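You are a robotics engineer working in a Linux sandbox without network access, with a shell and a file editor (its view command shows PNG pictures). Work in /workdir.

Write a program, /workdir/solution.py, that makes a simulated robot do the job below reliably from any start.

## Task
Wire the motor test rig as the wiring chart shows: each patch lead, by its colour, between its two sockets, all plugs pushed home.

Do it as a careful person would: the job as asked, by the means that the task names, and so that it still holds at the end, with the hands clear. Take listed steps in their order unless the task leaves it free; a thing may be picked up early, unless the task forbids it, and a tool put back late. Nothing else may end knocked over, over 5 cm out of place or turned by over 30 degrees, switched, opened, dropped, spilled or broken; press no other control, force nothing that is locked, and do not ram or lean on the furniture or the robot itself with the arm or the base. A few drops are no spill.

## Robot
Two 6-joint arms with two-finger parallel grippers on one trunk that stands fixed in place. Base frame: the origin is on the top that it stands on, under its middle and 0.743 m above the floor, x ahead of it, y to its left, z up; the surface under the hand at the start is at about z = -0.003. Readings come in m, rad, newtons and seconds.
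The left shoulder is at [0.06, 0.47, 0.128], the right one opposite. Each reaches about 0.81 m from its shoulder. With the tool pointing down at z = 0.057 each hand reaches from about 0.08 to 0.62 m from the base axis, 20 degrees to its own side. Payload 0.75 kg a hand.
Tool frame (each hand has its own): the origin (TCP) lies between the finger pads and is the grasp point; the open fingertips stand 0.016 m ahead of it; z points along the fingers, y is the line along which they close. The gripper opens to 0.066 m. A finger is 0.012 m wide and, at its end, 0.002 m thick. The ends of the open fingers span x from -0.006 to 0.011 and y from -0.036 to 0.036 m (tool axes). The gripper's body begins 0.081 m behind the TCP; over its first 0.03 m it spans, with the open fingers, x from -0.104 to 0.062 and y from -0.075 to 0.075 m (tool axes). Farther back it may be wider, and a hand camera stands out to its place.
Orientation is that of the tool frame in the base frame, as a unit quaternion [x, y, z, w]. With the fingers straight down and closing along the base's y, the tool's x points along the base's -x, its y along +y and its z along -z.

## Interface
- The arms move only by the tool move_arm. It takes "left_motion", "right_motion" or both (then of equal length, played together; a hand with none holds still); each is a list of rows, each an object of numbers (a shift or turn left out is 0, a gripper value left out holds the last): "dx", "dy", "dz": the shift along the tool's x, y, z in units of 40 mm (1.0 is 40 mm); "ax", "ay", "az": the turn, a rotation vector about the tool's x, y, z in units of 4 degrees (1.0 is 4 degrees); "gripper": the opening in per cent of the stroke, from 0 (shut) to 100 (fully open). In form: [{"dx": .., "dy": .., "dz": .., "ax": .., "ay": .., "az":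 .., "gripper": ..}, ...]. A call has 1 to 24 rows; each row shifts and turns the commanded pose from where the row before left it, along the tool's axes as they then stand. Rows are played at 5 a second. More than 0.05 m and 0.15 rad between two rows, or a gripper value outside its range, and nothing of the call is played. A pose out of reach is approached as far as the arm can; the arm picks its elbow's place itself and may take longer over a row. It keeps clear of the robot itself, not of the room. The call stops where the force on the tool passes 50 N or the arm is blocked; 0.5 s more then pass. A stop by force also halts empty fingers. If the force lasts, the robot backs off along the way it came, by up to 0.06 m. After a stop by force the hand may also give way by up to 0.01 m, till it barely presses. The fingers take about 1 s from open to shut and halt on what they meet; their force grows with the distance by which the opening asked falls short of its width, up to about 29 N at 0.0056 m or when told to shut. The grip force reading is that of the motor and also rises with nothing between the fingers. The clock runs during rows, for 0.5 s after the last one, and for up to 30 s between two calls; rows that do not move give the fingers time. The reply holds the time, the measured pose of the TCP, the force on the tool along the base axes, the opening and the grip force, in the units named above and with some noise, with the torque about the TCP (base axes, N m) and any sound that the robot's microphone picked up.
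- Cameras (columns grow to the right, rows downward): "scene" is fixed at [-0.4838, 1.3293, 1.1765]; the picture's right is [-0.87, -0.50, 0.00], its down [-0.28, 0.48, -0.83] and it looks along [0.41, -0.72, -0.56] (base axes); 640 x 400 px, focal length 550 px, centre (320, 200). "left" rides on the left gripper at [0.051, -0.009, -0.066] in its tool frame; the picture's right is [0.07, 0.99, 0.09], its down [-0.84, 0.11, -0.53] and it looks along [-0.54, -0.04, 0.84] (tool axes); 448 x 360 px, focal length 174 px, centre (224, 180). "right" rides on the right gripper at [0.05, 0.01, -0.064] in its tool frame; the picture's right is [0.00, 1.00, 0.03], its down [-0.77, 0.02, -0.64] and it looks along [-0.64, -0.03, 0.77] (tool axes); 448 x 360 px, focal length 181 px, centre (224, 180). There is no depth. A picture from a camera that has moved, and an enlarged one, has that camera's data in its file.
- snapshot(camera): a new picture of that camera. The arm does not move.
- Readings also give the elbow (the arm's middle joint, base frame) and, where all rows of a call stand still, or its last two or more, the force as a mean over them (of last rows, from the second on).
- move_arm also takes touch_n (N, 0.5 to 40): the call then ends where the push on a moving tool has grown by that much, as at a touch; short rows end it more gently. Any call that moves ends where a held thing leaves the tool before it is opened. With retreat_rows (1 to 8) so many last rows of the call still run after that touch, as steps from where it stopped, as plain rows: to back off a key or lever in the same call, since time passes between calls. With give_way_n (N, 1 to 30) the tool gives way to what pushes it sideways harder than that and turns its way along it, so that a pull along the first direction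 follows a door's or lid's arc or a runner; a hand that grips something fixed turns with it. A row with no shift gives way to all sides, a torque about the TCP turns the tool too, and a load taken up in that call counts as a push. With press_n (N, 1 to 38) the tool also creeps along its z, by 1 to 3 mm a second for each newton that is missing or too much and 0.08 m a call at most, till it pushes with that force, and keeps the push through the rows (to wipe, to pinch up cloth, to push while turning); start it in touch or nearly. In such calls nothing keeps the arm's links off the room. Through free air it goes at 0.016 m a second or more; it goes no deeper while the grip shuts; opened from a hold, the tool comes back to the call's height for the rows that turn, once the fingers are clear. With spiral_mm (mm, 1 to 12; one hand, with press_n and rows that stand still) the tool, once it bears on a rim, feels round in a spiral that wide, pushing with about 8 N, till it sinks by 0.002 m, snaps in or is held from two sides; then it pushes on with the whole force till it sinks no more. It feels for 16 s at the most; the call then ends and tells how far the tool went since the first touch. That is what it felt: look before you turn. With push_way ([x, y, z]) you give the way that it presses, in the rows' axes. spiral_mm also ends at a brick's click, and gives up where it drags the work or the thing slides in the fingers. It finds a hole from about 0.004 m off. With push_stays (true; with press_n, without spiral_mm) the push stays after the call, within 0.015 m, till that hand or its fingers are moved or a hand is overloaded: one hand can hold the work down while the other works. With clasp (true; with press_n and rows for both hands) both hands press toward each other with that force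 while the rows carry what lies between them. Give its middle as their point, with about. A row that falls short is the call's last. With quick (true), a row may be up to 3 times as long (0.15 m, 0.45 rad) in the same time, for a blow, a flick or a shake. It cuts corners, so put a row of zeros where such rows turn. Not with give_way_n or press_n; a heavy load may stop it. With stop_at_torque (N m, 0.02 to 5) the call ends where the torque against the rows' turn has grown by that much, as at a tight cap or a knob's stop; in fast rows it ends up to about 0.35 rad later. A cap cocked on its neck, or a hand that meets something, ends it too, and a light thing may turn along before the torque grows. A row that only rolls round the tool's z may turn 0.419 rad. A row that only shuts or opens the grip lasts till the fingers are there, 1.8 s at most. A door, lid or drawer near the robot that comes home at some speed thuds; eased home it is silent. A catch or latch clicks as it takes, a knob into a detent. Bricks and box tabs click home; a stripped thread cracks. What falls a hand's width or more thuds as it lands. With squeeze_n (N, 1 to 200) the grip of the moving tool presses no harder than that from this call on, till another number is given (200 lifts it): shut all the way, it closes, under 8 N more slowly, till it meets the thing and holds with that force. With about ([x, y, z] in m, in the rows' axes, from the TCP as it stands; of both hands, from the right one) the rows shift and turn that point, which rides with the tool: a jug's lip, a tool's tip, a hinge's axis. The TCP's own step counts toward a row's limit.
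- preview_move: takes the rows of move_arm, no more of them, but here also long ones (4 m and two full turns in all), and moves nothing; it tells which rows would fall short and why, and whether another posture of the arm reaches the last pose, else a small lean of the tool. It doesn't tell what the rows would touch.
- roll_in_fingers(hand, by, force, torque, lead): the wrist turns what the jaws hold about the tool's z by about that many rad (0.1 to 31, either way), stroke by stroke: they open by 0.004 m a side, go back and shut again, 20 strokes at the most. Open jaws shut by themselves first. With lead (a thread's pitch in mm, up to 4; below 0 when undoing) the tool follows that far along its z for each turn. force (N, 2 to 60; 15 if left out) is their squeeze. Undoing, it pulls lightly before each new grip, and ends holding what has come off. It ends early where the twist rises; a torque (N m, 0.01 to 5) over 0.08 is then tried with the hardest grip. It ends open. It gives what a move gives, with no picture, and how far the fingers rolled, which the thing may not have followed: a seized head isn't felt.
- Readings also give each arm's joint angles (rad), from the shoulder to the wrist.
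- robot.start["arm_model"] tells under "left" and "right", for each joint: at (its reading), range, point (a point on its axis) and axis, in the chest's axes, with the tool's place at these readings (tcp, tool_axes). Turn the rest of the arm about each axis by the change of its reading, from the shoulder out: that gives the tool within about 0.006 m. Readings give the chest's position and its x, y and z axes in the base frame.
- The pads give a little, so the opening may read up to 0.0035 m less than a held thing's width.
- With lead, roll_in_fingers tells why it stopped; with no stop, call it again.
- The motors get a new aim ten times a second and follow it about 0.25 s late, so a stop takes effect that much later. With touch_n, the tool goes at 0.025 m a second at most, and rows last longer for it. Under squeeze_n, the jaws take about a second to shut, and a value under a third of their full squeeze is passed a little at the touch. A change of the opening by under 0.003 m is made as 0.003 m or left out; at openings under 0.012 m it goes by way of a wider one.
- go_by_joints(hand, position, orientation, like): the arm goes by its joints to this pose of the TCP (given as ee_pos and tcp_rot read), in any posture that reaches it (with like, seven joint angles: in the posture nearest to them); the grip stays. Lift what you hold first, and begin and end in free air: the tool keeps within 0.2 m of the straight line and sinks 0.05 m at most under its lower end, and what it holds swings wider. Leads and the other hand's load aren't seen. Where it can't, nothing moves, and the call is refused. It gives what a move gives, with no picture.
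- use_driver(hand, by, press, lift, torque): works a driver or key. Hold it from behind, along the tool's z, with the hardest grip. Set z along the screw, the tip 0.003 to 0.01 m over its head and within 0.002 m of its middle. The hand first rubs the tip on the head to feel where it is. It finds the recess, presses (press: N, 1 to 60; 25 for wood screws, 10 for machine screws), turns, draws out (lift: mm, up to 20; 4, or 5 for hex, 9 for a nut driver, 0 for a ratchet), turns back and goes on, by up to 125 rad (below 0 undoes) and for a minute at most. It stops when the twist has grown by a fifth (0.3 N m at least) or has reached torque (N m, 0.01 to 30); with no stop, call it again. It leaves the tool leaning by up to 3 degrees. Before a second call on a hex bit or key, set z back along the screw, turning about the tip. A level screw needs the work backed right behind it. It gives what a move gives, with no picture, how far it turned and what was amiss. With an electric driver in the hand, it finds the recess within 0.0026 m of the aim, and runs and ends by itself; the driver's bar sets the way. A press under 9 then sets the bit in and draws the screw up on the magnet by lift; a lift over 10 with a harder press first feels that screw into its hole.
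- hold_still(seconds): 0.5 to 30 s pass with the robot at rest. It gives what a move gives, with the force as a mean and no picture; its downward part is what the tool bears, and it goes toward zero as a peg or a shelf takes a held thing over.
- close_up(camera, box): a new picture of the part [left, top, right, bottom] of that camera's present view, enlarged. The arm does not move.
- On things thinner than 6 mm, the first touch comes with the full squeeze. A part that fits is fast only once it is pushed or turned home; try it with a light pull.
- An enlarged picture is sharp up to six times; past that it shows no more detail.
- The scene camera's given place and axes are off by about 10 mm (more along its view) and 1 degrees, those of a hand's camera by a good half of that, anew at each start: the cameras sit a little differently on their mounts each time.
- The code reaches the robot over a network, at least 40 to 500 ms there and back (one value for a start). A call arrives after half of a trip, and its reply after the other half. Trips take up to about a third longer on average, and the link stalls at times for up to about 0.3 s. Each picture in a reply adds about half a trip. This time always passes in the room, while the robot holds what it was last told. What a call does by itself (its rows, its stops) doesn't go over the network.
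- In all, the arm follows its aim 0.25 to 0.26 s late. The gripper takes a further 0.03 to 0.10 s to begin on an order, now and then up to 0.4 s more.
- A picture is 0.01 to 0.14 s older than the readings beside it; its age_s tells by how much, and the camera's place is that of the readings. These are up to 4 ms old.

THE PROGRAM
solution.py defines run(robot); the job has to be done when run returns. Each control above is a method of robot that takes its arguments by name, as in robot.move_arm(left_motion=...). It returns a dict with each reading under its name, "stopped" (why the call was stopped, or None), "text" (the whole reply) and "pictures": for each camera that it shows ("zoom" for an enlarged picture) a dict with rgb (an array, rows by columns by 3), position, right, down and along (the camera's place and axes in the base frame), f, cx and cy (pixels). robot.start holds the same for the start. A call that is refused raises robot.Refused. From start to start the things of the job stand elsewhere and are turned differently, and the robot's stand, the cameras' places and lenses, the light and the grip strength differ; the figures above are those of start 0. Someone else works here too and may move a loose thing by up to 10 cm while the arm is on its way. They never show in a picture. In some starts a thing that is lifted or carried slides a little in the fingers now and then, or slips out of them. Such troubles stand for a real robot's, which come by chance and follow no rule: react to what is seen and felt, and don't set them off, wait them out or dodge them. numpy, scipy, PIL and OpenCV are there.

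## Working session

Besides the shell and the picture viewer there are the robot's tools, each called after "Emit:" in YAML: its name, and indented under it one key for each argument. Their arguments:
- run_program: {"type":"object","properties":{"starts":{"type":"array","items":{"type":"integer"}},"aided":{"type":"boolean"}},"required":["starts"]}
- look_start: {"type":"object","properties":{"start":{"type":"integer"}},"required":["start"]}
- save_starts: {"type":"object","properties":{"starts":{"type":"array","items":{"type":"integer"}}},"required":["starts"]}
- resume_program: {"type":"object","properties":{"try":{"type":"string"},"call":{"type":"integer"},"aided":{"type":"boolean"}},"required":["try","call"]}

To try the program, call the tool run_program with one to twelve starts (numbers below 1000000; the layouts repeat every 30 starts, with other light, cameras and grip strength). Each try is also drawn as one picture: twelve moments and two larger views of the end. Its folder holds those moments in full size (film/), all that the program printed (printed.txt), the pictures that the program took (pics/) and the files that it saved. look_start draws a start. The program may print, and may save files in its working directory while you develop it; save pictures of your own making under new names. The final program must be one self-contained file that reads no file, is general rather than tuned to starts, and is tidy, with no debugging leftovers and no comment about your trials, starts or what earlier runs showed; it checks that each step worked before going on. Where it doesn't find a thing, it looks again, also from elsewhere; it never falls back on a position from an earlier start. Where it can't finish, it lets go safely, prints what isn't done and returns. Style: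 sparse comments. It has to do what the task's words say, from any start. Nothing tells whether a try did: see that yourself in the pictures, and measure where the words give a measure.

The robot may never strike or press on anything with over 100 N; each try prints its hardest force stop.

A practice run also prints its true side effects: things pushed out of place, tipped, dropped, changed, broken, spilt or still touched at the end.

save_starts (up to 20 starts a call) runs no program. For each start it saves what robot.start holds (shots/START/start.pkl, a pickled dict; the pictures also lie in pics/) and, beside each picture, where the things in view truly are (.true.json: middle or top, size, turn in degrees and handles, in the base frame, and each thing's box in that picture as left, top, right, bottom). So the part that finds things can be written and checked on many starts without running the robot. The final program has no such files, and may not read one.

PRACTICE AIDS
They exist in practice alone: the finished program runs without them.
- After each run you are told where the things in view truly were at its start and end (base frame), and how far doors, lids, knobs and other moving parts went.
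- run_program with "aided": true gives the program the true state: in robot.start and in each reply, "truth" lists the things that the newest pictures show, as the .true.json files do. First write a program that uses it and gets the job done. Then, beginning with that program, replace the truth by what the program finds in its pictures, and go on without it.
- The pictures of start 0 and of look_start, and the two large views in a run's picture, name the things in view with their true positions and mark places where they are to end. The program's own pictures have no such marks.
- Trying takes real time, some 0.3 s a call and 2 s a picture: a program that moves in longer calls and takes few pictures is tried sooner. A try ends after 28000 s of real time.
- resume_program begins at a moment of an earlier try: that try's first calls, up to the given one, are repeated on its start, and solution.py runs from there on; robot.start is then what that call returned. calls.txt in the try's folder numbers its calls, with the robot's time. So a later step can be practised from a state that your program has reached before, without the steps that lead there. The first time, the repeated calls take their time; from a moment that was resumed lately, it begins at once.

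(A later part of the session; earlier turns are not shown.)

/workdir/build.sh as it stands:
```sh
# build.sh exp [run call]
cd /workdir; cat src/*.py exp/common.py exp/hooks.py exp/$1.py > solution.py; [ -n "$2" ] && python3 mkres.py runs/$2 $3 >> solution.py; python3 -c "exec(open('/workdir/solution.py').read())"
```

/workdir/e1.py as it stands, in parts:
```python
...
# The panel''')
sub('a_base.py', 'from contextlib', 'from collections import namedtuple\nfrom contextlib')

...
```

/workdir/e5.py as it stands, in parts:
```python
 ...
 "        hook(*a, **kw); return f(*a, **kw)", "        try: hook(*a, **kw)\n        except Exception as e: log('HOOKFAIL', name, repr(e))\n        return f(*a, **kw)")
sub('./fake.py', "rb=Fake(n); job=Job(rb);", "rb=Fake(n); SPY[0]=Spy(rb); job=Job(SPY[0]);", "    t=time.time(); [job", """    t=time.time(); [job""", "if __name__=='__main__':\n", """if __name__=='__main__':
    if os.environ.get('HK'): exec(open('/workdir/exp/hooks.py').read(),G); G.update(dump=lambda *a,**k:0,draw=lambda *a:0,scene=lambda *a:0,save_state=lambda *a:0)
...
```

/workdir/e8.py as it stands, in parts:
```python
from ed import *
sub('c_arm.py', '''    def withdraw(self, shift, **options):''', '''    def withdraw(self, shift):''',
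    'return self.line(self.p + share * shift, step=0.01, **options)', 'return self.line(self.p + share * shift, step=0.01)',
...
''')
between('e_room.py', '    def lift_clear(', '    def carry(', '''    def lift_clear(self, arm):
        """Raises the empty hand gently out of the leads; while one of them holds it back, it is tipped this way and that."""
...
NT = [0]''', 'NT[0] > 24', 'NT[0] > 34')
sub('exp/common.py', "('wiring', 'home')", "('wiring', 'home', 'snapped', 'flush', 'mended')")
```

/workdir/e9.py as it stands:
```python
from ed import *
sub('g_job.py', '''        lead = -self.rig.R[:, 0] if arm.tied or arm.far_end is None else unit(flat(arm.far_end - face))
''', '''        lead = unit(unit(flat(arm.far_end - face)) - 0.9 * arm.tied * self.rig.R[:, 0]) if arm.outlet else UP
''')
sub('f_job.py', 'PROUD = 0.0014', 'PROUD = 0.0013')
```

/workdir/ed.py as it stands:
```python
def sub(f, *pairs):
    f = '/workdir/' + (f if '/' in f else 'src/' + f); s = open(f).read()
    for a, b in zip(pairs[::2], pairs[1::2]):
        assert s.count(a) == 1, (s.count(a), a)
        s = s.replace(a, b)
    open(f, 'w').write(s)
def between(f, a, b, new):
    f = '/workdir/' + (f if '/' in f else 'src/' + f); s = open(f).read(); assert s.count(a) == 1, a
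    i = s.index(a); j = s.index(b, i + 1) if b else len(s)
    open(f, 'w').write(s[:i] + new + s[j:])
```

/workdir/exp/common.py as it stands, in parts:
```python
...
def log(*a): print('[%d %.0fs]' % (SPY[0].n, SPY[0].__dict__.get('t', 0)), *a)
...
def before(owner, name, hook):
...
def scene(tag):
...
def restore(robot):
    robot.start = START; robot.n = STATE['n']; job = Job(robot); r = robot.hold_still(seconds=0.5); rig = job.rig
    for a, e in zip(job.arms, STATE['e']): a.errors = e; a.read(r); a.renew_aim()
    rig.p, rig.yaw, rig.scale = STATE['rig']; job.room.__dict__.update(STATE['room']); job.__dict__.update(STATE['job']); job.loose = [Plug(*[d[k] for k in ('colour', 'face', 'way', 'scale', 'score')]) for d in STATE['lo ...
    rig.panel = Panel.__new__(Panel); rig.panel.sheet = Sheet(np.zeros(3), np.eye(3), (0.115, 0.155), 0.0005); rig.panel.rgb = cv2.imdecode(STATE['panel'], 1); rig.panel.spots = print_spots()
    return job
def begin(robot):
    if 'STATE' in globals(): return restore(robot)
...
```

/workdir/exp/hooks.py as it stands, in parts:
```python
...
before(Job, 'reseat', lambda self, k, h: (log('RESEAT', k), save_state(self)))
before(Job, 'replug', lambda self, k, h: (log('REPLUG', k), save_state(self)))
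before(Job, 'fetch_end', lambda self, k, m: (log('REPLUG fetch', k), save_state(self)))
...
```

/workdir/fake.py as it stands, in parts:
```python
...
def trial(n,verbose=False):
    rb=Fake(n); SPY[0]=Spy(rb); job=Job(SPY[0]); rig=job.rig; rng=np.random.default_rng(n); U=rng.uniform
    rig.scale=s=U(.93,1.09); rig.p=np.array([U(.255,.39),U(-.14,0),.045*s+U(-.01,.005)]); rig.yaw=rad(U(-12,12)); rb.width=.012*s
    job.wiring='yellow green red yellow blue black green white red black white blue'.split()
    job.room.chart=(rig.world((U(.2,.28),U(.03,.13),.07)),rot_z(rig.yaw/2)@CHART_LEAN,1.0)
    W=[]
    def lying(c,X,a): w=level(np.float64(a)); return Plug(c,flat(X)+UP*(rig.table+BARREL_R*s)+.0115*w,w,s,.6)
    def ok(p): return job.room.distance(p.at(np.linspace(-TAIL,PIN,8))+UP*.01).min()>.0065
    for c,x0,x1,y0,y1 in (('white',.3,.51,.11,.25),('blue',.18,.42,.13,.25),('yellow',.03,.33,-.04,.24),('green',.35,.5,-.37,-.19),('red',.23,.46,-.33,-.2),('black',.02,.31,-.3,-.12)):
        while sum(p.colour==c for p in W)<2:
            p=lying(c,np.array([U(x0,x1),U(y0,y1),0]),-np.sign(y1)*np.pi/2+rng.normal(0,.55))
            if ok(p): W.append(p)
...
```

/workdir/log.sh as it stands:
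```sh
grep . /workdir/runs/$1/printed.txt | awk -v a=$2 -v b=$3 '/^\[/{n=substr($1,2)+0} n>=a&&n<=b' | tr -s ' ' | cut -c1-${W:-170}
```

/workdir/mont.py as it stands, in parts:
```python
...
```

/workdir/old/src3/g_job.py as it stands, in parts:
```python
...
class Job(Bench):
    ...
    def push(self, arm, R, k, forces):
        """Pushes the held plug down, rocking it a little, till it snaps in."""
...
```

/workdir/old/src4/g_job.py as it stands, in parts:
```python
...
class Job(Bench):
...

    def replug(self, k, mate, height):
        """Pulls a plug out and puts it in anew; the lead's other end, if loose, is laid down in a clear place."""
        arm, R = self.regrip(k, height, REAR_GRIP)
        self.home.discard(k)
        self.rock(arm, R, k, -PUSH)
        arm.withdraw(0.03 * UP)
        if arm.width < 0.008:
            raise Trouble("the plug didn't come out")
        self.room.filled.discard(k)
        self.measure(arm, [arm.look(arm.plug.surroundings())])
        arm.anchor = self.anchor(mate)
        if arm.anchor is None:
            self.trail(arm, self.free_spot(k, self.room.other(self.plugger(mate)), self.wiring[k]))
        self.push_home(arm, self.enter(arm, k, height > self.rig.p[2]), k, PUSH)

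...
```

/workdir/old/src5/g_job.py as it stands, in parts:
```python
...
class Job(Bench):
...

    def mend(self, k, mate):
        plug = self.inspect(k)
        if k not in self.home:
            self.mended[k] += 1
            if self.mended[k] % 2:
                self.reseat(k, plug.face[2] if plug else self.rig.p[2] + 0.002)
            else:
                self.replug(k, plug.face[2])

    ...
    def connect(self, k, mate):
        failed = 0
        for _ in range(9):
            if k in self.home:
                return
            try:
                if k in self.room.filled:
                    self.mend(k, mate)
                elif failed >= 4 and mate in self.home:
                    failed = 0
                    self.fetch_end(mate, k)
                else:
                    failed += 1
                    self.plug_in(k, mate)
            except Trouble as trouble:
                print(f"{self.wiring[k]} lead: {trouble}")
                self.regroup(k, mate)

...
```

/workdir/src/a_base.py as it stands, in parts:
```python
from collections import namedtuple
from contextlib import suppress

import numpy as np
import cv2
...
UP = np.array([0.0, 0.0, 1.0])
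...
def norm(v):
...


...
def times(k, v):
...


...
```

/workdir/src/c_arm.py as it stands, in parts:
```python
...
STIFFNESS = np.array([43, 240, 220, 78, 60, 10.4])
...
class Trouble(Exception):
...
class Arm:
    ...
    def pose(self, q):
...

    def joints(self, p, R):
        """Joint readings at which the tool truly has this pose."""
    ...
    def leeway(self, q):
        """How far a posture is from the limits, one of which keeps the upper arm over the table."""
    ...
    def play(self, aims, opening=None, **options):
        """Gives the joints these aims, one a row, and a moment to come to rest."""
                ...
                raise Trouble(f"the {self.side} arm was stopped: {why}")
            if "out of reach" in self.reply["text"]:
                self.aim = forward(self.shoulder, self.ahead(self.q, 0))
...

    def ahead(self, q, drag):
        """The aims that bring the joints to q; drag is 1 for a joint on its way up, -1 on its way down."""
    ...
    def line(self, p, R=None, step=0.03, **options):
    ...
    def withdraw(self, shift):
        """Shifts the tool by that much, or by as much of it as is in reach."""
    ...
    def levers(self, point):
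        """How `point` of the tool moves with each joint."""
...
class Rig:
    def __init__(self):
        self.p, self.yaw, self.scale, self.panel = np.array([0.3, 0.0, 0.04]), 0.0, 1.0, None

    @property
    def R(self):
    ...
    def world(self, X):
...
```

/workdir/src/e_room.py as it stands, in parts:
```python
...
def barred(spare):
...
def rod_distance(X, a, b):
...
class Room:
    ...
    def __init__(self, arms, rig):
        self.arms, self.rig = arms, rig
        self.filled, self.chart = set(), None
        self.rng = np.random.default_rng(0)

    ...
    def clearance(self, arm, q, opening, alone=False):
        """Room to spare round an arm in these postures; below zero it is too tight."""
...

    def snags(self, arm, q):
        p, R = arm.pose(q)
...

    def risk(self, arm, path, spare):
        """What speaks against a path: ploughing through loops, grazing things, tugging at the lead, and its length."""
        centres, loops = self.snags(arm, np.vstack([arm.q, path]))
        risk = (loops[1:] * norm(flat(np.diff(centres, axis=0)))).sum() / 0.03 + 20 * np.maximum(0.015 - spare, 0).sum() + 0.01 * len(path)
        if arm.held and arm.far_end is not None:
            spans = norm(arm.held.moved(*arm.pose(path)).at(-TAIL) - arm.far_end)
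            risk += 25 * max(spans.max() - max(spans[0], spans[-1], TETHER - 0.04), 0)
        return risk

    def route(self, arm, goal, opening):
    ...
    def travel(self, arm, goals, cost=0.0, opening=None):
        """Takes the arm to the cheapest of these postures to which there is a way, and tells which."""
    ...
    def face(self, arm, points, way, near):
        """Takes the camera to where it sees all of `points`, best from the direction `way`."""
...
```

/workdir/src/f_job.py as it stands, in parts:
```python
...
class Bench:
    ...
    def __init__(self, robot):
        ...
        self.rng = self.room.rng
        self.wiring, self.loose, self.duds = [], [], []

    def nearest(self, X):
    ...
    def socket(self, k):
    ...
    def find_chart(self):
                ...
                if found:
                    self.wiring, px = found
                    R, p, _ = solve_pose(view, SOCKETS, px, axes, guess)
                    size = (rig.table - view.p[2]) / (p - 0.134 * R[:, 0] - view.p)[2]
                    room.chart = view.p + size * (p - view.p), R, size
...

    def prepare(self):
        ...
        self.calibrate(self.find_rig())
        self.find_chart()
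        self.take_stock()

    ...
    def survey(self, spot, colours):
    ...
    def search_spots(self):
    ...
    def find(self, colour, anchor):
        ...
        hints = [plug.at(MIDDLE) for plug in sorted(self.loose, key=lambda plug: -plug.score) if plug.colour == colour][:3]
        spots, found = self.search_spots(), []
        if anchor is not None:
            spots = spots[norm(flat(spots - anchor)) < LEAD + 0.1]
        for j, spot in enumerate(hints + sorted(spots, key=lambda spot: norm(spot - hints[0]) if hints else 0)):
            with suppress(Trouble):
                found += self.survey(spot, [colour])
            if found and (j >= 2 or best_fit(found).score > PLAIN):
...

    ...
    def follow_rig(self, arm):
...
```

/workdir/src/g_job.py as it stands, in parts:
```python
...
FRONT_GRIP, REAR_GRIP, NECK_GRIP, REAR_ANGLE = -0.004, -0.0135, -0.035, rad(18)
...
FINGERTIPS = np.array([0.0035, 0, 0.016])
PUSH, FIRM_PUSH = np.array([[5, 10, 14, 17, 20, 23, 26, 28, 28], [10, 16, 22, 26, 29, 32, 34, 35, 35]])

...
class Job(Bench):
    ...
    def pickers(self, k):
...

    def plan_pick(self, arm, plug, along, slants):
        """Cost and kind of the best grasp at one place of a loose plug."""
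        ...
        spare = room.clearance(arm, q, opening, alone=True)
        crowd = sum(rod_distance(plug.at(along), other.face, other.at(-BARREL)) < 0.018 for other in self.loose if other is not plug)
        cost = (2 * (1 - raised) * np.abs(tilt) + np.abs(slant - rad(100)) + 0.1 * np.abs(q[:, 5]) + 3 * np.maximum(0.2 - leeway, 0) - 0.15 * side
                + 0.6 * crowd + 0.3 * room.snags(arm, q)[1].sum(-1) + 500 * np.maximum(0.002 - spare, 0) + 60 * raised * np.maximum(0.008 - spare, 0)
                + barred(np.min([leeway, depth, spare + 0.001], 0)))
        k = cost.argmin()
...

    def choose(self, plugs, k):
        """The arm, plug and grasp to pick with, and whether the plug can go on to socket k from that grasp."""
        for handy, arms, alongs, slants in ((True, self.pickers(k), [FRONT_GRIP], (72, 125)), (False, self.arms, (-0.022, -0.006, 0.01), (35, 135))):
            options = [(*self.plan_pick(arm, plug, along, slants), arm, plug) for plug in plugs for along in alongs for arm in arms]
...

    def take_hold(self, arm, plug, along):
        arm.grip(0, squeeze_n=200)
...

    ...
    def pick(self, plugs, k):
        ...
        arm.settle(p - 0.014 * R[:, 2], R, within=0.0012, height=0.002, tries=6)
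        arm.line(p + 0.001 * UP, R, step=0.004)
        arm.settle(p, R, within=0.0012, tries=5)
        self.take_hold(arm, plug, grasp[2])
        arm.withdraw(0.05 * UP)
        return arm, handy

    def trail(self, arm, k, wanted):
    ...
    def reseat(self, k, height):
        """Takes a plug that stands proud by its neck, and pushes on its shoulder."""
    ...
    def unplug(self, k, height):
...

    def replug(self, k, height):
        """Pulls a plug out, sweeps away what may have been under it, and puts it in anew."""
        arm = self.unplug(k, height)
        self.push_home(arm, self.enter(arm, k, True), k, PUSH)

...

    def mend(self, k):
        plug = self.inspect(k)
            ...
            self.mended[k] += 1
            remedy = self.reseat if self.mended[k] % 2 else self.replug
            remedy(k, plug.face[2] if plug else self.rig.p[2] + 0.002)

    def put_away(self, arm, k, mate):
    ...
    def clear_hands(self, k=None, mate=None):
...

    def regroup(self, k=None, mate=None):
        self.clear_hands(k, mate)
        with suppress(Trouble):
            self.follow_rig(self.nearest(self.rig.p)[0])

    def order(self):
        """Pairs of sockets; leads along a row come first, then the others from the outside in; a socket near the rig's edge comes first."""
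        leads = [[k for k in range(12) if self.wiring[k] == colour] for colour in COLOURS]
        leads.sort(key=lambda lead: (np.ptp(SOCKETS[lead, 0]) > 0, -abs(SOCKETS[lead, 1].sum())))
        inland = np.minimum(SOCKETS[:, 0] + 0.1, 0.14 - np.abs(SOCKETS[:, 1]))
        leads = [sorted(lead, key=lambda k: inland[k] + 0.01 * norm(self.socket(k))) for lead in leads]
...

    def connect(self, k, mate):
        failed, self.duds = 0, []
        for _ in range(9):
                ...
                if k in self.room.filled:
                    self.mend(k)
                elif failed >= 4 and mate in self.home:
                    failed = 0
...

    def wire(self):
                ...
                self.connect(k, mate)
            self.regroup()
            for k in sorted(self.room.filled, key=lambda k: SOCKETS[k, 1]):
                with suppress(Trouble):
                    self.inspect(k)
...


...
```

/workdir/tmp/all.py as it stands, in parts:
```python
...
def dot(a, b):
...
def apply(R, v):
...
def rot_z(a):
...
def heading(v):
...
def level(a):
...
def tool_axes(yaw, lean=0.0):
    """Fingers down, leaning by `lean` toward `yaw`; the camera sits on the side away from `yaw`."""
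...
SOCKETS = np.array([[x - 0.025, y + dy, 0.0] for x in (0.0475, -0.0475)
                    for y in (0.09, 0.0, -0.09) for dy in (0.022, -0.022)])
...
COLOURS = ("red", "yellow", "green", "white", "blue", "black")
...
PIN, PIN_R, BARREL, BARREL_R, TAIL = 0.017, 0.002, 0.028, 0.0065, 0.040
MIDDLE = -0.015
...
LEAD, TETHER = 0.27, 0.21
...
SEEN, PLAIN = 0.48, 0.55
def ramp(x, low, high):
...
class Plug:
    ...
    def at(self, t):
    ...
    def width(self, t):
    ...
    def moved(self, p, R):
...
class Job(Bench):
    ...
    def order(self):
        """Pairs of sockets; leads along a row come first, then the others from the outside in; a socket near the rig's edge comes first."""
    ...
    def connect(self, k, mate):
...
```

```bash
cd /workdir && cat > tmp/e.py <<'EOF'
from ed import *
sub('c_arm.py', 'if "out of reach" in self.reply["text"]:', 'if len(aims) and "out of reach" in self.reply["text"]:')
sub('e_room.py', 'self.filled, self.chart = set(), None', 'self.filled, self.leads, self.chart = set(), [], None',
 '''    def snags(self, arm, q):''', '''    def arches(self, X):
        """How far these points are within the reach of the leads that are plugged in at both ends."""
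        tails = self.rig.world(SOCKETS + TAIL * UP)
        spans = [norm(X - tails[a]) + norm(X - tails[b]) for a, b in self.leads if {a, b} <= self.filled]
        return sum((ramp(span / self.rig.scale, LEAD + 0.05, LEAD - 0.03) for span in spans), np.zeros(X.shape[:-1]))

    def snags(self, arm, q):''',
 '''        """What speaks against a path: ploughing through loops, grazing things, tugging at the lead, and its length."""
        centres, loops = self.snags(arm, np.vstack([arm.q, path]))
''', '''        """What speaks against a path: ploughing through loops or lifting them, grazing things, tugging at the lead, and its length."""
        path = np.vstack([arm.q, path])
        centres, loops = self.snags(arm, path)
''',
 '''        if arm.held and arm.far_end is not None:
            spans = norm(arm.held.moved(*arm.pose(path)).at(-TAIL) - arm.far_end)
''', '''        if arm.held and arm.far_end is not None:
            tails = arm.held.moved(*arm.pose(path)).at(-TAIL)
            spans, steps = norm(tails - arm.far_end), np.maximum(np.diff(tails, axis=0), (-1, -1, 0))
            risk += (self.arches(tails[1:]) * norm(steps)).sum() / 0.015
''')
sub('f_job.py', '''                    self.wiring, px = found
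''', '''                    self.wiring, px = found
                    room.leads = [[k for k in range(len(SOCKETS)) if self.wiring[k] == colour] for colour in COLOURS]
''',
 '''        self.wiring, self.loose, self.duds = [], [], []
''', '''        # Each socket's colour, the loose plugs, and places where a plug wasn't after all or a finger met something.
        self.wiring, self.loose, self.duds, self.cramped = [], [], [], []
''',
 '''        spots, found = self.search_spots(), []
''', '''        spots, found = self.search_spots(), []
        unwired = [self.wiring[a] for a, b in self.room.leads if not {a, b} <= self.room.filled]
''',
 'found += self.survey(spot, [colour])', 'found += [plug for plug in self.survey(spot, unwired) if plug.colour == colour]')
sub('g_job.py', '''        crowd = sum(rod_distance(plug.at(along), other.face, other.at(-BARREL)) < 0.018 for other in self.loose if other is not plug)
''', '',
 '+ 0.6 * crowd + 0.3 * room.snags(arm, q)[1].sum(-1) + 500 * np.maximum(0.002 - spare, 0) + 60 * raised * np.maximum(0.008 - spare, 0)\n                + barred(',
 '+ self.crowding(plug, along, across) + 0.3 * room.snags(arm, q)[1].sum(-1) + 500 * np.maximum(0.002 - spare, 0)\n                + 60 * raised * np.maximum(0.008 - spare, 0) + barred(',
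 '''    def plan_pick(self''', '''    def crowding(self, plug, along, across):
        """What it costs that a finger would come down on another plug, or has met something there before."""
        tips = plug.at(along) + times(np.array([[-1], [1]]) * (plug.width(along) / 2 + 0.004), across)
        gaps = [rod_distance(tips, other.face, other.at(-BARREL)).min(0) - BARREL_R * other.scale
                for other in self.loose if other.score > PLAIN and norm(other.at(MIDDLE) - plug.at(MIDDLE)) > 0.009]
        return 20 * (sum(ramp(gap, 0.0015, -0.0015) for gap in gaps) + sum(norm(plug.at(along) - X) < 0.007 for X in self.cramped))

    def plan_pick(self''',
 '''        arm.line(p + 0.001 * UP, R, step=0.004)
''', '''        arm.line(p + 0.001 * UP, R, step=0.004)
        if arm.p[2] > p[2] + 0.0055:
            self.cramped.append(plug.at(grasp[2]))
            arm.withdraw(-0.02 * R[:, 2])
            raise Trouble("something is in the fingers' way")
''',
 'failed, self.duds = 0, []', 'failed, self.duds, self.cramped = 0, [], []',
 '''        leads = [[k for k in range(12) if self.wiring[k] == colour] for colour in COLOURS]
        leads.sort(key=lambda lead: (np.ptp(SOCKETS[lead, 0]) > 0, -abs(SOCKETS[lead, 1].sum())))
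''', '''        leads = sorted(self.room.leads, key=lambda lead: (np.ptp(SOCKETS[lead, 0]) > 0, -abs(SOCKETS[lead, 1].sum())))
''')
between('g_job.py', '        for handy, arms, alongs, slants in', '    def take_hold', '''        options = []
        for handy, arms, alongs, slants in ((True, self.pickers(k), [FRONT_GRIP], (72, 125)), (False, self.arms, (-0.022, -0.006, 0.01), (35, 135))):
            for plug, along, arm in product(plugs, alongs, arms):
                cost, grasp = self.plan_pick(arm, plug, along, slants)
                options.append((cost + 10 * (not handy) - 2 * plug.score + self.rng.uniform(0, 0.3), arm, plug, grasp, handy))
            cost, *best = min(options, key=lambda option: option[0])
            if cost < (9 if handy else np.inf):
                return best
        raise Trouble("the plug lies where it can't be grasped")

''')
sub('a_base.py', 'from contextlib import suppress\n', 'from contextlib import suppress\nfrom itertools import product\n')
sub('./fake.py', "white blue'.split()", "white blue'.split(); job.room.leads=[[k for k in range(12) if job.wiring[k]==c] for c in COLOURS]")
sub('exp/common.py', "    return job\ndef begin", "    job.room.leads = [[k for k in range(12) if job.wiring[k] == c] for c in COLOURS]\n    return job\ndef begin")
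EOF
./py tmp/e.py; sed -n 1,70p fake.py | cut -c1-220
```

```text
"""Kinematic stand-in: checks the planning on a layout without the simulator."""
from dev import *
import dev
G=vars(dev)
class Fake:
    Refused=RuntimeError
    def __init__(s,n):
        s.start=FakeRobot(n%20).start; s.r=dict(s.start); s.arms={k:Arm(s,k) for k in ('left','right')}; s.aim={k:a.raw for k,a in s.arms.items()}; s.t=0; s.n=0; s.worst=1; s.job=None
    def put(s,k):
        a=s.arms[k]; q=inverse(a.shoulder,*s.aim[k]); L=a.load(q); q=q+SAG*L; st=STICK+LOADED_STICK*abs(L); a.q=np.clip(a.q,q-st,q+st)
        s.r[k+'_joint angles']=np.insert(a.q*a.signs,2,0); s.r[k+'_ee_pos']=forward(a.shoulder,a.q)[0]
    def rep(s): s.n+=1; return dict(s.r,stopped=None,text='snap pop',time_s=s.t)
    def go_by_joints(s,hand,position,orientation,like): s.aim[hand]=np.array(position),Rotation.from_quat(orientation).as_matrix(); s.put(hand); return s.rep()
    def move_arm(s,**kw):
        for k in s.arms:
            for r in kw.get(k+'_motion',[]):
                p,R=s.aim[k]; s.aim[k]=p+R@[r['dx'],r['dy'],r['dz']]*.04,R@rot(rad(4*np.array([r['ax'],r['ay'],r['az']]))); s.t+=.2; s.put(k)
                if 'gripper' in r: s.r[k+'_width']=max(r['gripper']*STROKE/100,s.width)
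        s.t+=.8; return s.rep()
    def snapshot(s,camera): return dict(pictures=s.start['pictures'])
    def close_up(s,camera,box): return dict(pictures=dict(zoom=s.start['pictures'][camera]))
def trial(n,verbose=False):
    rb=Fake(n); SPY[0]=Spy(rb); job=Job(SPY[0]); rig=job.rig; rng=np.random.default_rng(n); U=rng.uniform
    rig.scale=s=U(.93,1.09); rig.p=np.array([U(.255,.39),U(-.14,0),.045*s+U(-.01,.005)]); rig.yaw=rad(U(-12,12)); rb.width=.012*s
    job.wiring='yellow green red yellow blue black green white red black white blue'.split(); job.room.leads=[[k for k in range(12) if job.wiring[k]==c] for c in COLOURS]
    job.room.chart=(rig.world((U(.2,.28),U(.03,.13),.07)),rot_z(rig.yaw/2)@CHART_LEAN,1.0)
    W=[]
    def lying(c,X,a): w=level(np.float64(a)); return Plug(c,flat(X)+UP*(rig.table+BARREL_R*s)+.0115*w,w,s,.6)
    def ok(p): return job.room.distance(p.at(np.linspace(-TAIL,PIN,8))+UP*.01).min()>.0065
    for c,x0,x1,y0,y1 in (('white',.3,.51,.11,.25),('blue',.18,.42,.13,.25),('yellow',.03,.33,-.04,.24),('green',.35,.5,-.37,-.19),('red',.23,.46,-.33,-.2),('black',.02,.31,-.3,-.12)):
        while sum(p.colour==c for p in W)<2:
            p=lying(c,np.array([U(x0,x1),U(y0,y1),0]),-np.sign(y1)*np.pi/2+rng.normal(0,.55))
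            if ok(p): W.append(p)
    job.loose=list(W); count=dict(pick=0)
    def plugs_in(view,colour,centre):
        out=[p for p in W if p.colour==colour and np.abs(p.face-centre).max()<.09]
        for p in out: p.view=view
        return out
    job.plugs_in=plugs_in; job.offset=lambda v,k:np.zeros(3); job.follow_rig=lambda arm:job.room.face(arm,patch(rig.p,(0.13,0.18,0)),UP,0.2)
    G["fit_loose"]=lambda v,p:p.__dict__.pop("real",None) or Plug(p.colour,p.face,p.way,p.scale,.7)
    G['fit_plug']=lambda views,g,*a,**k:Plug(g.colour,g.face-(UP*.002*(U()<.97) if k else 0),g.way,g.scale,.7); job.strays=lambda *a:rng.normal(0,.004,(40*(U()<.15),3))
    def wrap_(name,post=None,pre=None):
        f=getattr(job,name)
        def g(*a):
            pre and pre(*a); r=f(*a); post and post(*a); return r
        setattr(job,name,g)
    def picked(arm,plug,g): count['pick']+=1; verbose and print(' pick',arm.side,world(plug),np.degrees(g[1]).round(),np.degrees(np.arcsin(g[0][2])).round(),g[2])
    def trailed(arm,k,wanted):
        spot=arm.far_end; verbose and print(' spot',k,spot,'rig %.3f span %.3f'%(box_distance(flat(rig.local(spot)),(.1,.14,1)),norm(spot-job.socket(k))))
        if U()<.3 and abs(rig.local(spot)[1])<.16:
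            a=rig.yaw+np.pi+U(-.5,.5); tail=rig.world((-.103,np.clip(rig.local(spot)[1]*.6+.4*SOCKETS[k,1],-.13,.13),-.005)); w=unit(level(np.float64(a))-.8*UP); real=Plug(arm.held.colour,tail+w*TAIL*s,w,s,.7)
            p=lying(arm.held.colour,real.at(-.0115),a); p.real=real; return W.append(p)
        while True:
            p=lying(arm.held.colour,spot+rng.normal(0,.025,3),U(-4,4))
            if ok(p): return W.append(p)
    wrap_('approach',picked); wrap_('take_hold',lambda arm,plug,along:plug in W and W.remove(plug)); wrap_('hold_down',lambda arm,k:print('    hold',k,rig.local(arm.p+arm.R@FINGERTIPS)-SOCKETS[k]),lambda arm,k:print('   
    wrap_('let_go',pre=lambda arm,rise=0:not rise and arm.held and not job.room.other(arm).held and W.append(lying(arm.held.colour,arm.plug.at(-.0115),heading(arm.plug.way))))
    wrap_('clear_hands',pre=lambda *a:a and print('    in',a,[f.name for f in traceback.extract_tb(sys.exc_info()[2]) if f.name!='g'][2:]))
    t=time.time(); [job.room.park(a) for a in job.arms]
    if os.environ.get('RE'):
        for k,m in job.order():
            job.room.filled.add(k)
            try: (job.replug(k,rig.p[2]) if m in job.room.filled else job.fetch_end(k,m))
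            except Trouble as e: print('   T',k,e,[(a.q,a.p) for a in job.arms if a.held],traceback.extract_tb(sys.exc_info()[2])[-3].line); job.regroup(k,m); job.room.filled.add(k)
    else: job.wire()
    print('trial',n,'rig',rig.p,'home',len(job.home),count,'sim %.0f calls %d cpu %.0f'%(rb.t,rb.n,time.time()-t),flush=True)
if __name__=='__main__':
    if os.environ.get('HK'): exec(open('/workdir/exp/hooks.py').read(),G); G.update(dump=lambda *a,**k:0,draw=lambda *a:0,scene=lambda *a:0,save_state=lambda *a:0)
    for n in eval(sys.argv[1]): trial(n,len(sys.argv)>2)
```

```bash
cd /workdir && cat > tmp/e.py <<'EOF'
from ed import *
sub('g_job.py', '''    def replug(self, k, height):
        """Pulls a plug out, sweeps away what may have been under it, and puts it in anew."""
        arm = self.unplug(k, height)
''', '''    def replug(self, k, mate, height):
        """Pulls a plug out, turns it round in case it stood on its own lead, sweeps other leads away, and puts it in anew."""
        arm = self.unplug(k, height)
        if mate in self.room.filled:
            arm.far_end, arm.tied = self.socket(mate) + UP * TAIL, True
            arm.outlet = np.sign(arm.R[:, 0] @ (self.socket(k) - self.socket(mate)))
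''',
'''    def mend(self, k):''', '''    def mend(self, k, mate):''',
'''            remedy = self.reseat if self.mended[k] % 2 else self.replug
            remedy(k, plug.face[2] if plug else self.rig.p[2] + 0.002)
''', '''            height = plug.face[2] if plug else self.rig.p[2] + 0.002
            if self.mended[k] % 2:
                self.reseat(k, height)
            else:
                self.replug(k, mate, height)
''', 'self.mend(k)\n', 'self.mend(k, mate)\n',
'''    def regroup(self, k=None, mate=None):
        self.clear_hands(k, mate)
        with suppress(Trouble):
            self.follow_rig(self.nearest(self.rig.p)[0])
''', '''    def shove(self, spot, way, length):
        """Pushes a spot on the rig's side along with the shut fingers, by a slowly growing force."""
        arm, room, n = self.nearest(spot)[0], self.room, 6000
        turn, lean, roll = self.rng.uniform((-1.2, 0.2, -np.pi), (1.2, 0.9, np.pi), (n, 3)).T
        R = tool_axes(heading(way) + turn, lean) @ rot_z(roll)
        p = spot - apply(R, FINGERTIPS)
        before, q, after = [arm.joints(p + shift * way, R) for shift in (-0.03, -0.01, length)]
        cost = (np.abs(R[..., 1] @ way) - 2 * R[..., 2] @ way + 0.5 * room.snags(arm, q)[1].sum(-1)
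                + barred(np.minimum(arm.leeway(before), arm.leeway(after)) - 0.08) + barred(room.clearance(arm, q, 0)))
        j = room.travel(arm, before, cost, 0)
        for force in np.arange(0, 36, 1.5):
            moved = (arm.p - p[j]) @ way
            if moved > length - 0.004:
                break
            q = arm.joints(p[j] + max(moved, 0) * way, R[j])
            arm.play([arm.ahead(q, 0) + force * way @ arm.levers(FINGERTIPS) / STIFFNESS])
        arm.line(arm.p - 0.02 * way, R[j], step=0.005)

    def put_rig_back(self):
        """Pushes the rig to where it stood, if a lead has dragged it far from there."""
        rig, (p, yaw) = self.rig, self.rig.stood
        for slack in (1, *[0.7] * 6):
            if norm(rig.p - p) < 0.04 * slack and abs(rig.yaw - yaw) < 0.4 * slack:
                return
            spots, ways = rig.world(SIDES), INWARD @ rig.R.T
            lengths = dot(p + rig.scale * SIDES @ rot_z(yaw).T - spots, ways)
            j = np.argmax(lengths * self.rng.uniform(0.6, 1, len(lengths)))
            with suppress(Trouble):
                self.shove(spots[j], ways[j], min(lengths[j], 0.05))
            self.regroup()

    def regroup(self, k=None, mate=None):
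        self.clear_hands(k, mate)
        with suppress(Trouble):
            self.follow_rig(self.nearest(self.rig.p)[0])
''',
'''            self.regroup()
            for k in sorted''', '''            self.regroup()
            self.put_rig_back()
            for k in sorted''',
'''PUSH, FIRM_PUSH = ''', '''# Spots on the rig's sides at which it can be pushed, and the way of each push.
INWARD = level(np.repeat(np.arange(4), 2) * np.pi / 2)
SIDES = (times([0.6, -0.6] * 4, np.cross(UP, INWARD)) - INWARD) * (0.1, 0.14, 0) - 0.02 * UP
PUSH, FIRM_PUSH = ''')
sub('c_arm.py', "self.p, self.yaw, self.scale, self.panel = np.array([0.3, 0.0, 0.04]), 0.0, 1.0, None\n", "self.p, self.yaw, self.scale, self.panel, self.stood = np.array([0.3, 0.0, 0.04]), 0.0, 1.0, None, None\n")
sub('f_job.py', "        self.find_chart()\n", "        self.rig.stood = self.rig.p, self.rig.yaw\n        self.find_chart()\n")
sub('./fake.py', "rb.width=.012*s", "rb.width=.012*s; rig.stood=rig.p,rig.yaw", "job.replug(k,rig.p[2])", "job.replug(k,m,rig.p[2])")
sub('exp/common.py', "    return job\ndef begin", "    rig.stood = rig.p, rig.yaw\n    return job\ndef begin")
sub('exp/hooks.py', "lambda self, k, h: (log('REPLUG', k)", "lambda self, k, m, h: (log('REPLUG', k)")
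open('exp/hooks.py','a').write('''before(Job, 'shove', lambda self, spot, way, length: log('SNAG shove', spot, way, length))
before(Arm, 'settle', lambda arm, p, R, *a, **kw: kw.get('tries') == 5 and log('  down', (1000 * (arm.p - p)).round(1)))
''')
EOF
./py tmp/e.py; (HK=1 ./py fake.py "range(4,7)"; HK=1 RE=1 ./py fake.py "range(2,3)") 2>&1 | grep -E 'trial|HOOK|TROUB|Error' | cut -c1-160 | head -20
cat > exp/g4.py <<'EOF'
def main(robot):
    job = Job(robot); job.take_stock = lambda: 0; job.prepare(); rig = job.rig; p, yaw = rig.stood; log(p, yaw)
    after(Arm, 'play', lambda r, arm, aims, **kw: sys._getframe(2).f_code.co_name == 'shove' and print('%.0f' % (1000 * sys._getframe(2).f_locals['moved']), end=' '))
    for goal in ((p + (-0.035, 0.02, 0), yaw - 0.42), (p, yaw)):
        rig.stood = goal; job.put_rig_back(); log('DONE', rig.p - goal[0], rig.yaw - goal[1])
EOF
sh build.sh g4
```

```text
trial 4 rig [ 0.324 -0.003  0.04 ] home 12 {'pick': 13} sim 1126 calls 535 cpu 24
trial 5 rig [ 0.364 -0.068  0.042] home 12 {'pick': 13} sim 1094 calls 526 cpu 21
[477 747s] TROUBLE no free way for the right arm ['plug_in', 'hand_over', 'meet', 'travel']
trial 6 rig [ 0.301 -0.088  0.041] home 12 {'pick': 12} sim 1256 calls 572 cpu 29
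trial 2 rig [ 0.295 -0.026  0.035] home 12 {'pick': 0} sim 1159 calls 566 cpu 47
```

Emit:
run_program:
  starts: [70,62]
  aided: true

```text
start 70: the program ran to its end; ended at 154 s after 93 calls; force stops 0; side effects: none; picture: runs/054_start70/film.png
truly, at the start (base frame, m): red patch lead middle [0.355, -0.418, 0.002]; red banana plug middle [0.346, -0.323, 0.004], turned -5.0 degrees; red banana plug middle [0.383, -0.318, 0.004], turned -6.0 degrees; yellow patch lead middle [0.12, 0.09, 0.001]; yellow banana plug middle [0.109, -0.014, 0.004], turned 23.0 degrees; yellow banana plug middle [0.226, 0.049, 0.004], turned 79.0 degrees; green patch lead middle [0.463, -0.421, 0.001]; green banana plug middle [0.399, -0.354, 0.004], turned 18.0 degrees; green banana plug middle [0.454, -0.31, 0.004], turned 16.0 degrees; white patch lead middle [0.533, 0.198, 0.001]; white banana plug middle [0.462, 0.126, 0.004], turned -33.0 degrees; white banana plug middle [0.497, 0.104, 0.004], turned -33.0 degrees; blue patch lead middle [0.412, 0.185, 0.001]; blue banana plug middle [0.35, 0.105, 0.004], turned -26.0 degrees; blue banana plug middle [0.388, 0.087, 0.004], turned -26.0 degrees; black patch lead middle [0.298, -0.436, 0.002]
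truly, at the end (base frame, m): red patch lead middle [0.355, -0.418, 0.002]; red banana plug middle [0.346, -0.323, 0.004], turned -5.0 degrees; red banana plug middle [0.383, -0.318, 0.004], turned -6.0 degrees; yellow patch lead middle [0.117, 0.096, 0.001]; yellow banana plug middle [0.11, -0.015, 0.004], turned 21.0 degrees; yellow banana plug middle [0.226, 0.064, 0.004], turned 78.0 degrees; green patch lead middle [0.463, -0.421, 0.001]; green banana plug middle [0.399, -0.354, 0.004], turned 18.0 degrees; green banana plug middle [0.454, -0.31, 0.004], turned 16.0 degrees; white patch lead middle [0.533, 0.198, 0.001]; white banana plug middle [0.462, 0.126, 0.004], turned -33.0 degrees; white banana plug middle [0.497, 0.104, 0.004], turned -33.0 degrees; blue patch lead middle [0.412, 0.185, 0.001]; blue banana plug middle [0.35, 0.105, 0.004], turned -26.0 degrees; blue banana plug middle [0.388, 0.087, 0.004], turned -26.0 degrees; black patch lead middle [0.298, -0.436, 0.002]

start 62: the program ran to its end; ended at 149 s after 87 calls; force stops 0; side effects: none; picture: runs/054_start62/film.png
truly, at the start (base frame, m): red patch lead middle [0.434, -0.348, 0.001]; red banana plug middle [0.371, -0.27, 0.005], turned 24.0 degrees; red banana plug middle [0.422, -0.244, 0.005], turned 22.0 degrees; yellow patch lead middle [0.28, 0.275, 0.001]; yellow banana plug middle [0.26, 0.236, 0.005], turned 25.0 degrees; yellow banana plug middle [0.244, 0.154, 0.005], turned -29.0 degrees; green patch lead middle [0.542, -0.259, 0.003]; green banana plug middle [0.456, -0.193, 0.005], turned 53.0 degrees; green banana plug middle [0.471, -0.221, 0.005], turned 75.0 degrees; white patch lead middle [0.491, 0.297, 0.001]; white banana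 plug middle [0.434, 0.243, 0.005], turned -27.0 degrees; white banana plug middle [0.494, 0.171, 0.005], turned -3.0 degrees; blue patch lead middle [0.355, 0.296, 0.001]; blue banana plug middle [0.387, 0.186, 0.005], turned 35.0 degrees; blue banana plug middle [0.387, 0.228, 0.005], turned 4.0 degrees; black patch lead middle [0.299, -0.301, 0.001]
truly, at the end (base frame, m): red patch lead middle [0.434, -0.348, 0.001]; red banana plug middle [0.371, -0.27, 0.005], turned 24.0 degrees; red banana plug middle [0.422, -0.244, 0.005], turned 22.0 degrees; yellow patch lead middle [0.28, 0.276, 0.001]; yellow banana plug middle [0.248, 0.228, 0.005], turned 13.0 degrees; yellow banana plug middle [0.227, 0.175, 0.005], turned -54.0 degrees; green patch lead middle [0.542, -0.259, 0.003]; green banana plug middle [0.456, -0.193, 0.005], turned 53.0 degrees; green banana plug middle [0.471, -0.221, 0.005], turned 75.0 degrees; white patch lead middle [0.491, 0.297, 0.001]; white banana plug middle [0.434, 0.243, 0.005], turned -27.0 degrees; white banana plug middle [0.494, 0.171, 0.005], turned -3.0 degrees; blue patch lead middle [0.355, 0.298, 0.001]; blue banana plug middle [0.386, 0.189, 0.005], turned 35.0 degrees; blue banana plug middle [0.387, 0.228, 0.005], turned 4.0 degrees; black patch lead middle [0.299, -0.301, 0.001]
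```

```bash
cd /workdir && for d in $(ls -d runs/* | tail -2); do echo $d; grep . $d/printed.txt | tr -s ' ' | cut -c1-190; done
```

```text
runs/054_start62
[52 84s] [ 0.357 -0.019 0.047] 0.03409610770636641
[52 84s] SNAG shove [ 0.467 -0.106 0.025] [-0.999 -0.034 0. ] 0.05
-29 -6 -6 -5 -1 3 9 17 29 45 [71 118s] rig [ 0.297 -0.001 0.047] -0.164
[71 118s] DONE [-0.025 -0.002 0. ] 0.22193951967664227
[71 118s] SNAG shove [ 0.176 -0.073 0.025] [ 0.987 -0.163 0. ] 0.05
-30 -4 -4 -4 3 12 24 43 [87 149s] rig [ 0.35 -0.001 0.047] 0.099
[87 149s] DONE [-0.007 0.018 0. ] 0.06486014896954105
runs/054_start70
[52 80s] [ 0.341 -0.12 0.045] -0.03598574775478023
[52 80s] SNAG shove [ 0.444 -0.213 0.024] [-0.999 0.036 0. ] 0.05
-29 -5 -5 -5 -3 -3 -1 2 7 14 26 40 [73 116s] rig [ 0.288 -0.106 0.045] -0.204
[73 116s] DONE [-0.018 -0.005 0. ] 0.25152544887971096
[73 116s] SNAG shove [ 0.166 -0.172 0.024] [ 0.979 -0.203 0. ] 0.05
-28 -4 -4 -4 -4 1 7 15 27 41 [93 153s] rig [ 0.334 -0.107 0.045] 0.021
[93 153s] DONE [-0.007 0.013 0. ] 0.0568102956700338
```

```bash
cd /workdir && cat > tmp/e.py <<'EOF'
from ed import *
between('g_job.py', "        j = room.travel(arm, before, cost, 0)\n        for force in", "        arm.line(arm.p - 0.02 * way", '''        j, force, moved = room.travel(arm, before, cost, 0), 0.0, 0.0
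        while force < 30 and moved < length - 0.006:
            arm.play([arm.ahead(arm.joints(p[j] + moved * way, R[j]), 0) + force * way @ arm.levers(FINGERTIPS) / STIFFNESS])
            gain = max((arm.p - p[j]) @ way - moved, 0)
            force, moved = force + 1.5 * (gain < 0.004), moved + gain
''')
EOF
./py tmp/e.py; sed -i 's/(p + (-0.035, 0.02, 0), yaw - 0.42)/(p + (-0.02, 0.0, 0), yaw - 0.8)/' exp/g4.py; sh build.sh g4; ls runs/053_start70/state* runs/053_start73/state* | tr '\n' ' ' | sed 's/runs.053_start//g'; cat mkres.py
```

```text
70/state0082.pkl 70/state0152.pkl 70/state0228.pkl 70/state0293.pkl 70/state0354.pkl 70/state0421.pkl 70/state0480.pkl 70/state0551.pkl 70/state0599.pkl 70/state0675.pkl 70/state0697.pkl 70/state0775.pkl 70/state0815.pkl 70/state0905.pkl 70/state0946.pkl 70/state1036.pkl 70/state1066.pkl 70/state1140.pkl 70/state1203.pkl 70/state1270.pkl 70/state1396.pkl 70/state1463.pkl 70/state1553.pkl 73/state0080.pkl 73/state0145.pkl 73/state0213.pkl 73/state0280.pkl 73/state0347.pkl 73/state0419.pkl 73/state0476.pkl 73/state0500.pkl 73/state0555.pkl 73/state0618.pkl 73/state0669.pkl 73/state0719.pkl 73/state0768.pkl 73/state0794.pkl 73/state0842.pkl 73/state0892.pkl 73/state0942.pkl 73/state0993.pkl 73/state1042.pkl 73/state1086.pkl 73/state1133.pkl 73/state1183.pkl 73/state1223.pkl 73/state1270.pkl 73/state1321.pkl 73/state1412.pkl 73/state1443.pkl 73/state1514.pkl 73/state1588.pkl 73/state1607.pkl 73/state1676.pkl 73/state1741.pkl 73/state1836.pkl 73/state1941.pkl import sys,pickle,base64,zlib,numpy as np,re,os
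run=sys.argv[1]; s=int(re.search(r'start(\d+)',run).group(1))
d=pickle.load(open(f'shots/{s}/start.pkl','rb'))
for p in d['pictures'].values(): p['rgb']=np.zeros_like(p['rgb'])
print('import base64,zlib\nSTART=pickle.loads(zlib.decompress(base64.b64decode(%r)))'%base64.b64encode(zlib.compress(pickle.dumps(d))))
print('STATE=pickle.loads(base64.b64decode(%r))'%base64.b64encode(open(run+'/state%04d.pkl'%int(sys.argv[2]),'rb').read()))
```

Emit:
run_program:
  starts: [70]
  aided: true

```text
start 70: the program ran to its end; ended at 241 s after 157 calls; force stops 0; side effects: none; picture: runs/055_start70/film.png
truly, at the start (base frame, m): red patch lead middle [0.355, -0.418, 0.002]; red banana plug middle [0.346, -0.323, 0.004], turned -5.0 degrees; red banana plug middle [0.383, -0.318, 0.004], turned -6.0 degrees; yellow patch lead middle [0.12, 0.09, 0.001]; yellow banana plug middle [0.109, -0.014, 0.004], turned 23.0 degrees; yellow banana plug middle [0.226, 0.049, 0.004], turned 79.0 degrees; green patch lead middle [0.463, -0.421, 0.001]; green banana plug middle [0.399, -0.354, 0.004], turned 18.0 degrees; green banana plug middle [0.454, -0.31, 0.004], turned 16.0 degrees; white patch lead middle [0.533, 0.198, 0.001]; white banana plug middle [0.462, 0.126, 0.004], turned -33.0 degrees; white banana plug middle [0.497, 0.104, 0.004], turned -33.0 degrees; blue patch lead middle [0.412, 0.185, 0.001]; blue banana plug middle [0.35, 0.105, 0.004], turned -26.0 degrees; blue banana plug middle [0.388, 0.087, 0.004], turned -26.0 degrees; black patch lead middle [0.298, -0.436, 0.002]
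truly, at the end (base frame, m): red patch lead middle [0.357, -0.422, 0.002]; red banana plug middle [0.321, -0.323, 0.004], turned 12.0 degrees; red banana plug middle [0.409, -0.329, 0.004], turned -19.0 degrees; yellow patch lead middle [0.118, 0.094, 0.001]; yellow banana plug middle [0.109, -0.014, 0.004], turned 22.0 degrees; yellow banana plug middle [0.227, 0.064, 0.004], turned 84.0 degrees; green patch lead middle [0.467, -0.42, 0.001]; green banana plug middle [0.424, -0.342, 0.004], turned 6.0 degrees; green banana plug middle [0.453, -0.313, 0.004], turned 18.0 degrees; white patch lead middle [0.533, 0.198, 0.001]; white banana plug middle [0.462, 0.126, 0.004], turned -33.0 degrees; white banana plug middle [0.497, 0.104, 0.004], turned -33.0 degrees; blue patch lead middle [0.412, 0.185, 0.001]; blue banana plug middle [0.35, 0.105, 0.004], turned -26.0 degrees; blue banana plug middle [0.388, 0.087, 0.004], turned -26.0 degrees; black patch lead middle [0.299, -0.437, 0.001]
```

```bash
cd /workdir && for d in $(ls -d runs/* | tail -1); do echo $d; grep . $d/printed.txt | tr -s ' ' | cut -c1-190; done
```

```text
runs/055_start70
[52 80s] [ 0.34 -0.12 0.046] -0.03581302070119037
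[52 80s] SNAG shove [ 0.444 -0.213 0.024] [-0.999 0.036 0. ] 0.05
0 0 0 0 0 0 0 1 5 11 17 22 27 32 38 43 [77 120s] rig [ 0.3 -0.111 0.046] -0.203
[77 120s] SNAG shove [ 0.214 -0.002 0.024] [ 0.979 -0.202 0. ] 0.05
0 0 0 0 0 2 10 19 29 37 [95 147s] rig [ 0.333 -0.124 0.046] -0.38
[95 147s] SNAG shove [ 0.399 -0.247 0.024] [-0.929 0.371 0. ] 0.05
0 0 0 0 0 0 5 10 15 21 26 30 35 39 [118 182s] rig [ 0.302 -0.107 0.046] -0.561
[118 182s] DONE [-0.018 0.013 0. ] 0.2750409782098482
[118 182s] SNAG shove [ 0.165 -0.126 0.024] [ 0.847 -0.532 0. ] 0.05
0 0 0 0 0 2 8 15 22 29 35 42 [138 213s] rig [ 0.336 -0.121 0.046] -0.37
[138 213s] SNAG shove [ 0.204 -0.166 0.024] [ 0.932 -0.361 0. ] 0.03902049719272802
0 0 0 0 0 1 7 13 19 25 32 [157 241s] rig [ 0.364 -0.129 0.046] -0.217
[157 241s] DONE [ 0.024 -0.009 0. ] -0.18167117682451078
```

Emit:
save_starts:
  starts: [70,73,78]

```text
shots/70: start.pkl, pics/000_scene.true.json, pics/000_right.true.json, pics/000_left.true.json
shots/73: start.pkl, pics/000_scene.true.json, pics/000_right.true.json, pics/000_left.true.json
shots/78: start.pkl, pics/000_scene.true.json, pics/000_right.true.json, pics/000_left.true.json
```

```bash
cd /workdir && cat > exp/r1.py <<'EOF'
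def main(robot):
    job = begin(robot); after(Job, 'meet', lambda *a: scene('meet')); after(Job, 'push_home', lambda *a: scene('in'))
    job.connect(*[pair for pair in job.order() if pair[0] not in job.home][0]); job.regroup(); log('HOME', job.home)
EOF
sh build.sh r1 053_start70 551; cat last.sh
```

```text
# last.sh cols,h : log and pictures of the newest run
cd /workdir; d=$(ls -d runs/* | tail -1); sh log.sh ${d#runs/} 0 9000 | cut -d' ' -f1,3-; python3 mont.py $1 $d/d*.jpg
```

Emit:
resume_program:
  try: "053_start70"
  call: 551
  aided: true

```text
start 70: the program ran to its end; ended at 1075 s after 70 calls; force stops 0; side effects: none; picture: runs/057_start70/film.png
truly, at the start (base frame, m): red patch lead middle [0.355, -0.418, 0.002]; red banana plug middle [0.346, -0.323, 0.004], turned -5.0 degrees; red banana plug middle [0.383, -0.318, 0.004], turned -6.0 degrees; yellow patch lead middle [0.12, 0.09, 0.001]; yellow banana plug middle [0.109, -0.014, 0.004], turned 23.0 degrees; yellow banana plug middle [0.226, 0.049, 0.004], turned 79.0 degrees; green patch lead middle [0.463, -0.421, 0.001]; green banana plug middle [0.399, -0.354, 0.004], turned 18.0 degrees; green banana plug middle [0.454, -0.31, 0.004], turned 16.0 degrees; white patch lead middle [0.533, 0.198, 0.001]; white banana plug middle [0.462, 0.126, 0.004], turned -33.0 degrees; white banana plug middle [0.497, 0.104, 0.004], turned -33.0 degrees; blue patch lead middle [0.412, 0.185, 0.001]; blue banana plug middle [0.35, 0.105, 0.004], turned -26.0 degrees; blue banana plug middle [0.388, 0.087, 0.004], turned -26.0 degrees; black patch lead middle [0.298, -0.436, 0.002]
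truly, at the end (base frame, m): red patch lead middle [0.355, -0.418, 0.002]; red banana plug middle [0.346, -0.323, 0.004], turned -5.0 degrees; red banana plug middle [0.383, -0.318, 0.004], turned -5.0 degrees; yellow patch lead middle [0.326, -0.056, 0.107]; yellow banana plug middle [0.359, -0.145, 0.058], turned -46.0 degrees; yellow banana plug middle [0.365, -0.003, 0.058], turned -79.0 degrees; green patch lead middle [0.308, 0.016, 0.123]; green banana plug middle [0.363, -0.05, 0.058], turned -70.0 degrees; green banana plug middle [0.264, 0.001, 0.058], turned 130.0 degrees; white patch lead middle [0.238, -0.112, 0.124]; white banana plug middle [0.262, -0.046, 0.058], turned 83.0 degrees; white banana plug middle [0.256, -0.191, 0.058], turned 133.0 degrees; blue patch lead middle [0.295, -0.221, 0.086]; blue banana plug middle [0.255, -0.237, 0.058], turned -89.0 degrees; blue banana plug middle [0.357, -0.194, 0.058], turned -115.0 degrees; black patch lead middle [0.298, -0.436, 0.002]
```

```bash
cd /workdir && d=$(ls -d runs/* | tail -1); grep . $d/printed.txt | tr -s ' ' | cut -c1-120 | grep -vE 'sight_plug|dip|rose'; python3 mont.py 3,300 $d/*meet.jpg $d/*in.jpg; cp tmp/a.png tmp/b.png; sh build.sh r1 053_start73 476
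```

```text
[554 972s] PLUG_IN 4 blue
[558 980s] survey [ 0.141 -0.047 0.005] ['blue [ 0.095 -0.092 0.005] [-0.95 0.31 -0.02] 0.71']
[558 980s] pick left blue [ 0.095 -0.092 0.005] [-0.95 0.31 -0.02] 0.71 tilt -0 beta 98 along -0.0040
[563 992s] fit pick blue [ 0.095 -0.093 0.004] [-0.95 0.31 -0.03] 0.74 moved [-0. -0.1 -0.6]
[565 996s] down [-0.9 -0.9 2.4]
[567 998s] shut left 0.0119 31.1
[569 1000s] held meet left face [ 8.6 0.1 10.4] beta 96.2 wy 0.022 score 0.80
[569 1000s] pass options 665 cost -0.71 blue [ 0.329 -0.141 0.192] [-0.3 0.8 -0.52] 0.80
[571 1005s] held meet left face [ 8.2 0.5 11.8] beta 94.8 wy 0.035 score 0.75
[574 1012s] held meet left face [ 7.9 1. 12. ] beta 96.5 wy 0.018 score 0.67
[579 1017s] shut right 0.0119 30.6
[583 1020s] held hand_over right face [ 9.1 0.2 30.9] beta 17.6 wy 0.010 score 0.80
[586 1030s] over right outlet 1 exit -138 far -157 q5 0.1
[600 1047s] ! None ['heard: snap']
[602 1053s] pushed True [-0.2 -0.1 -0.6]
[607 1057s] upright 4 2 h -0.8 0.75
[621 1075s] rig [ 0.34 -0.12 0.046] -0.036
[621 1075s] HOME {0, 1, 3, 4, 6, 7, 10, 11}
```

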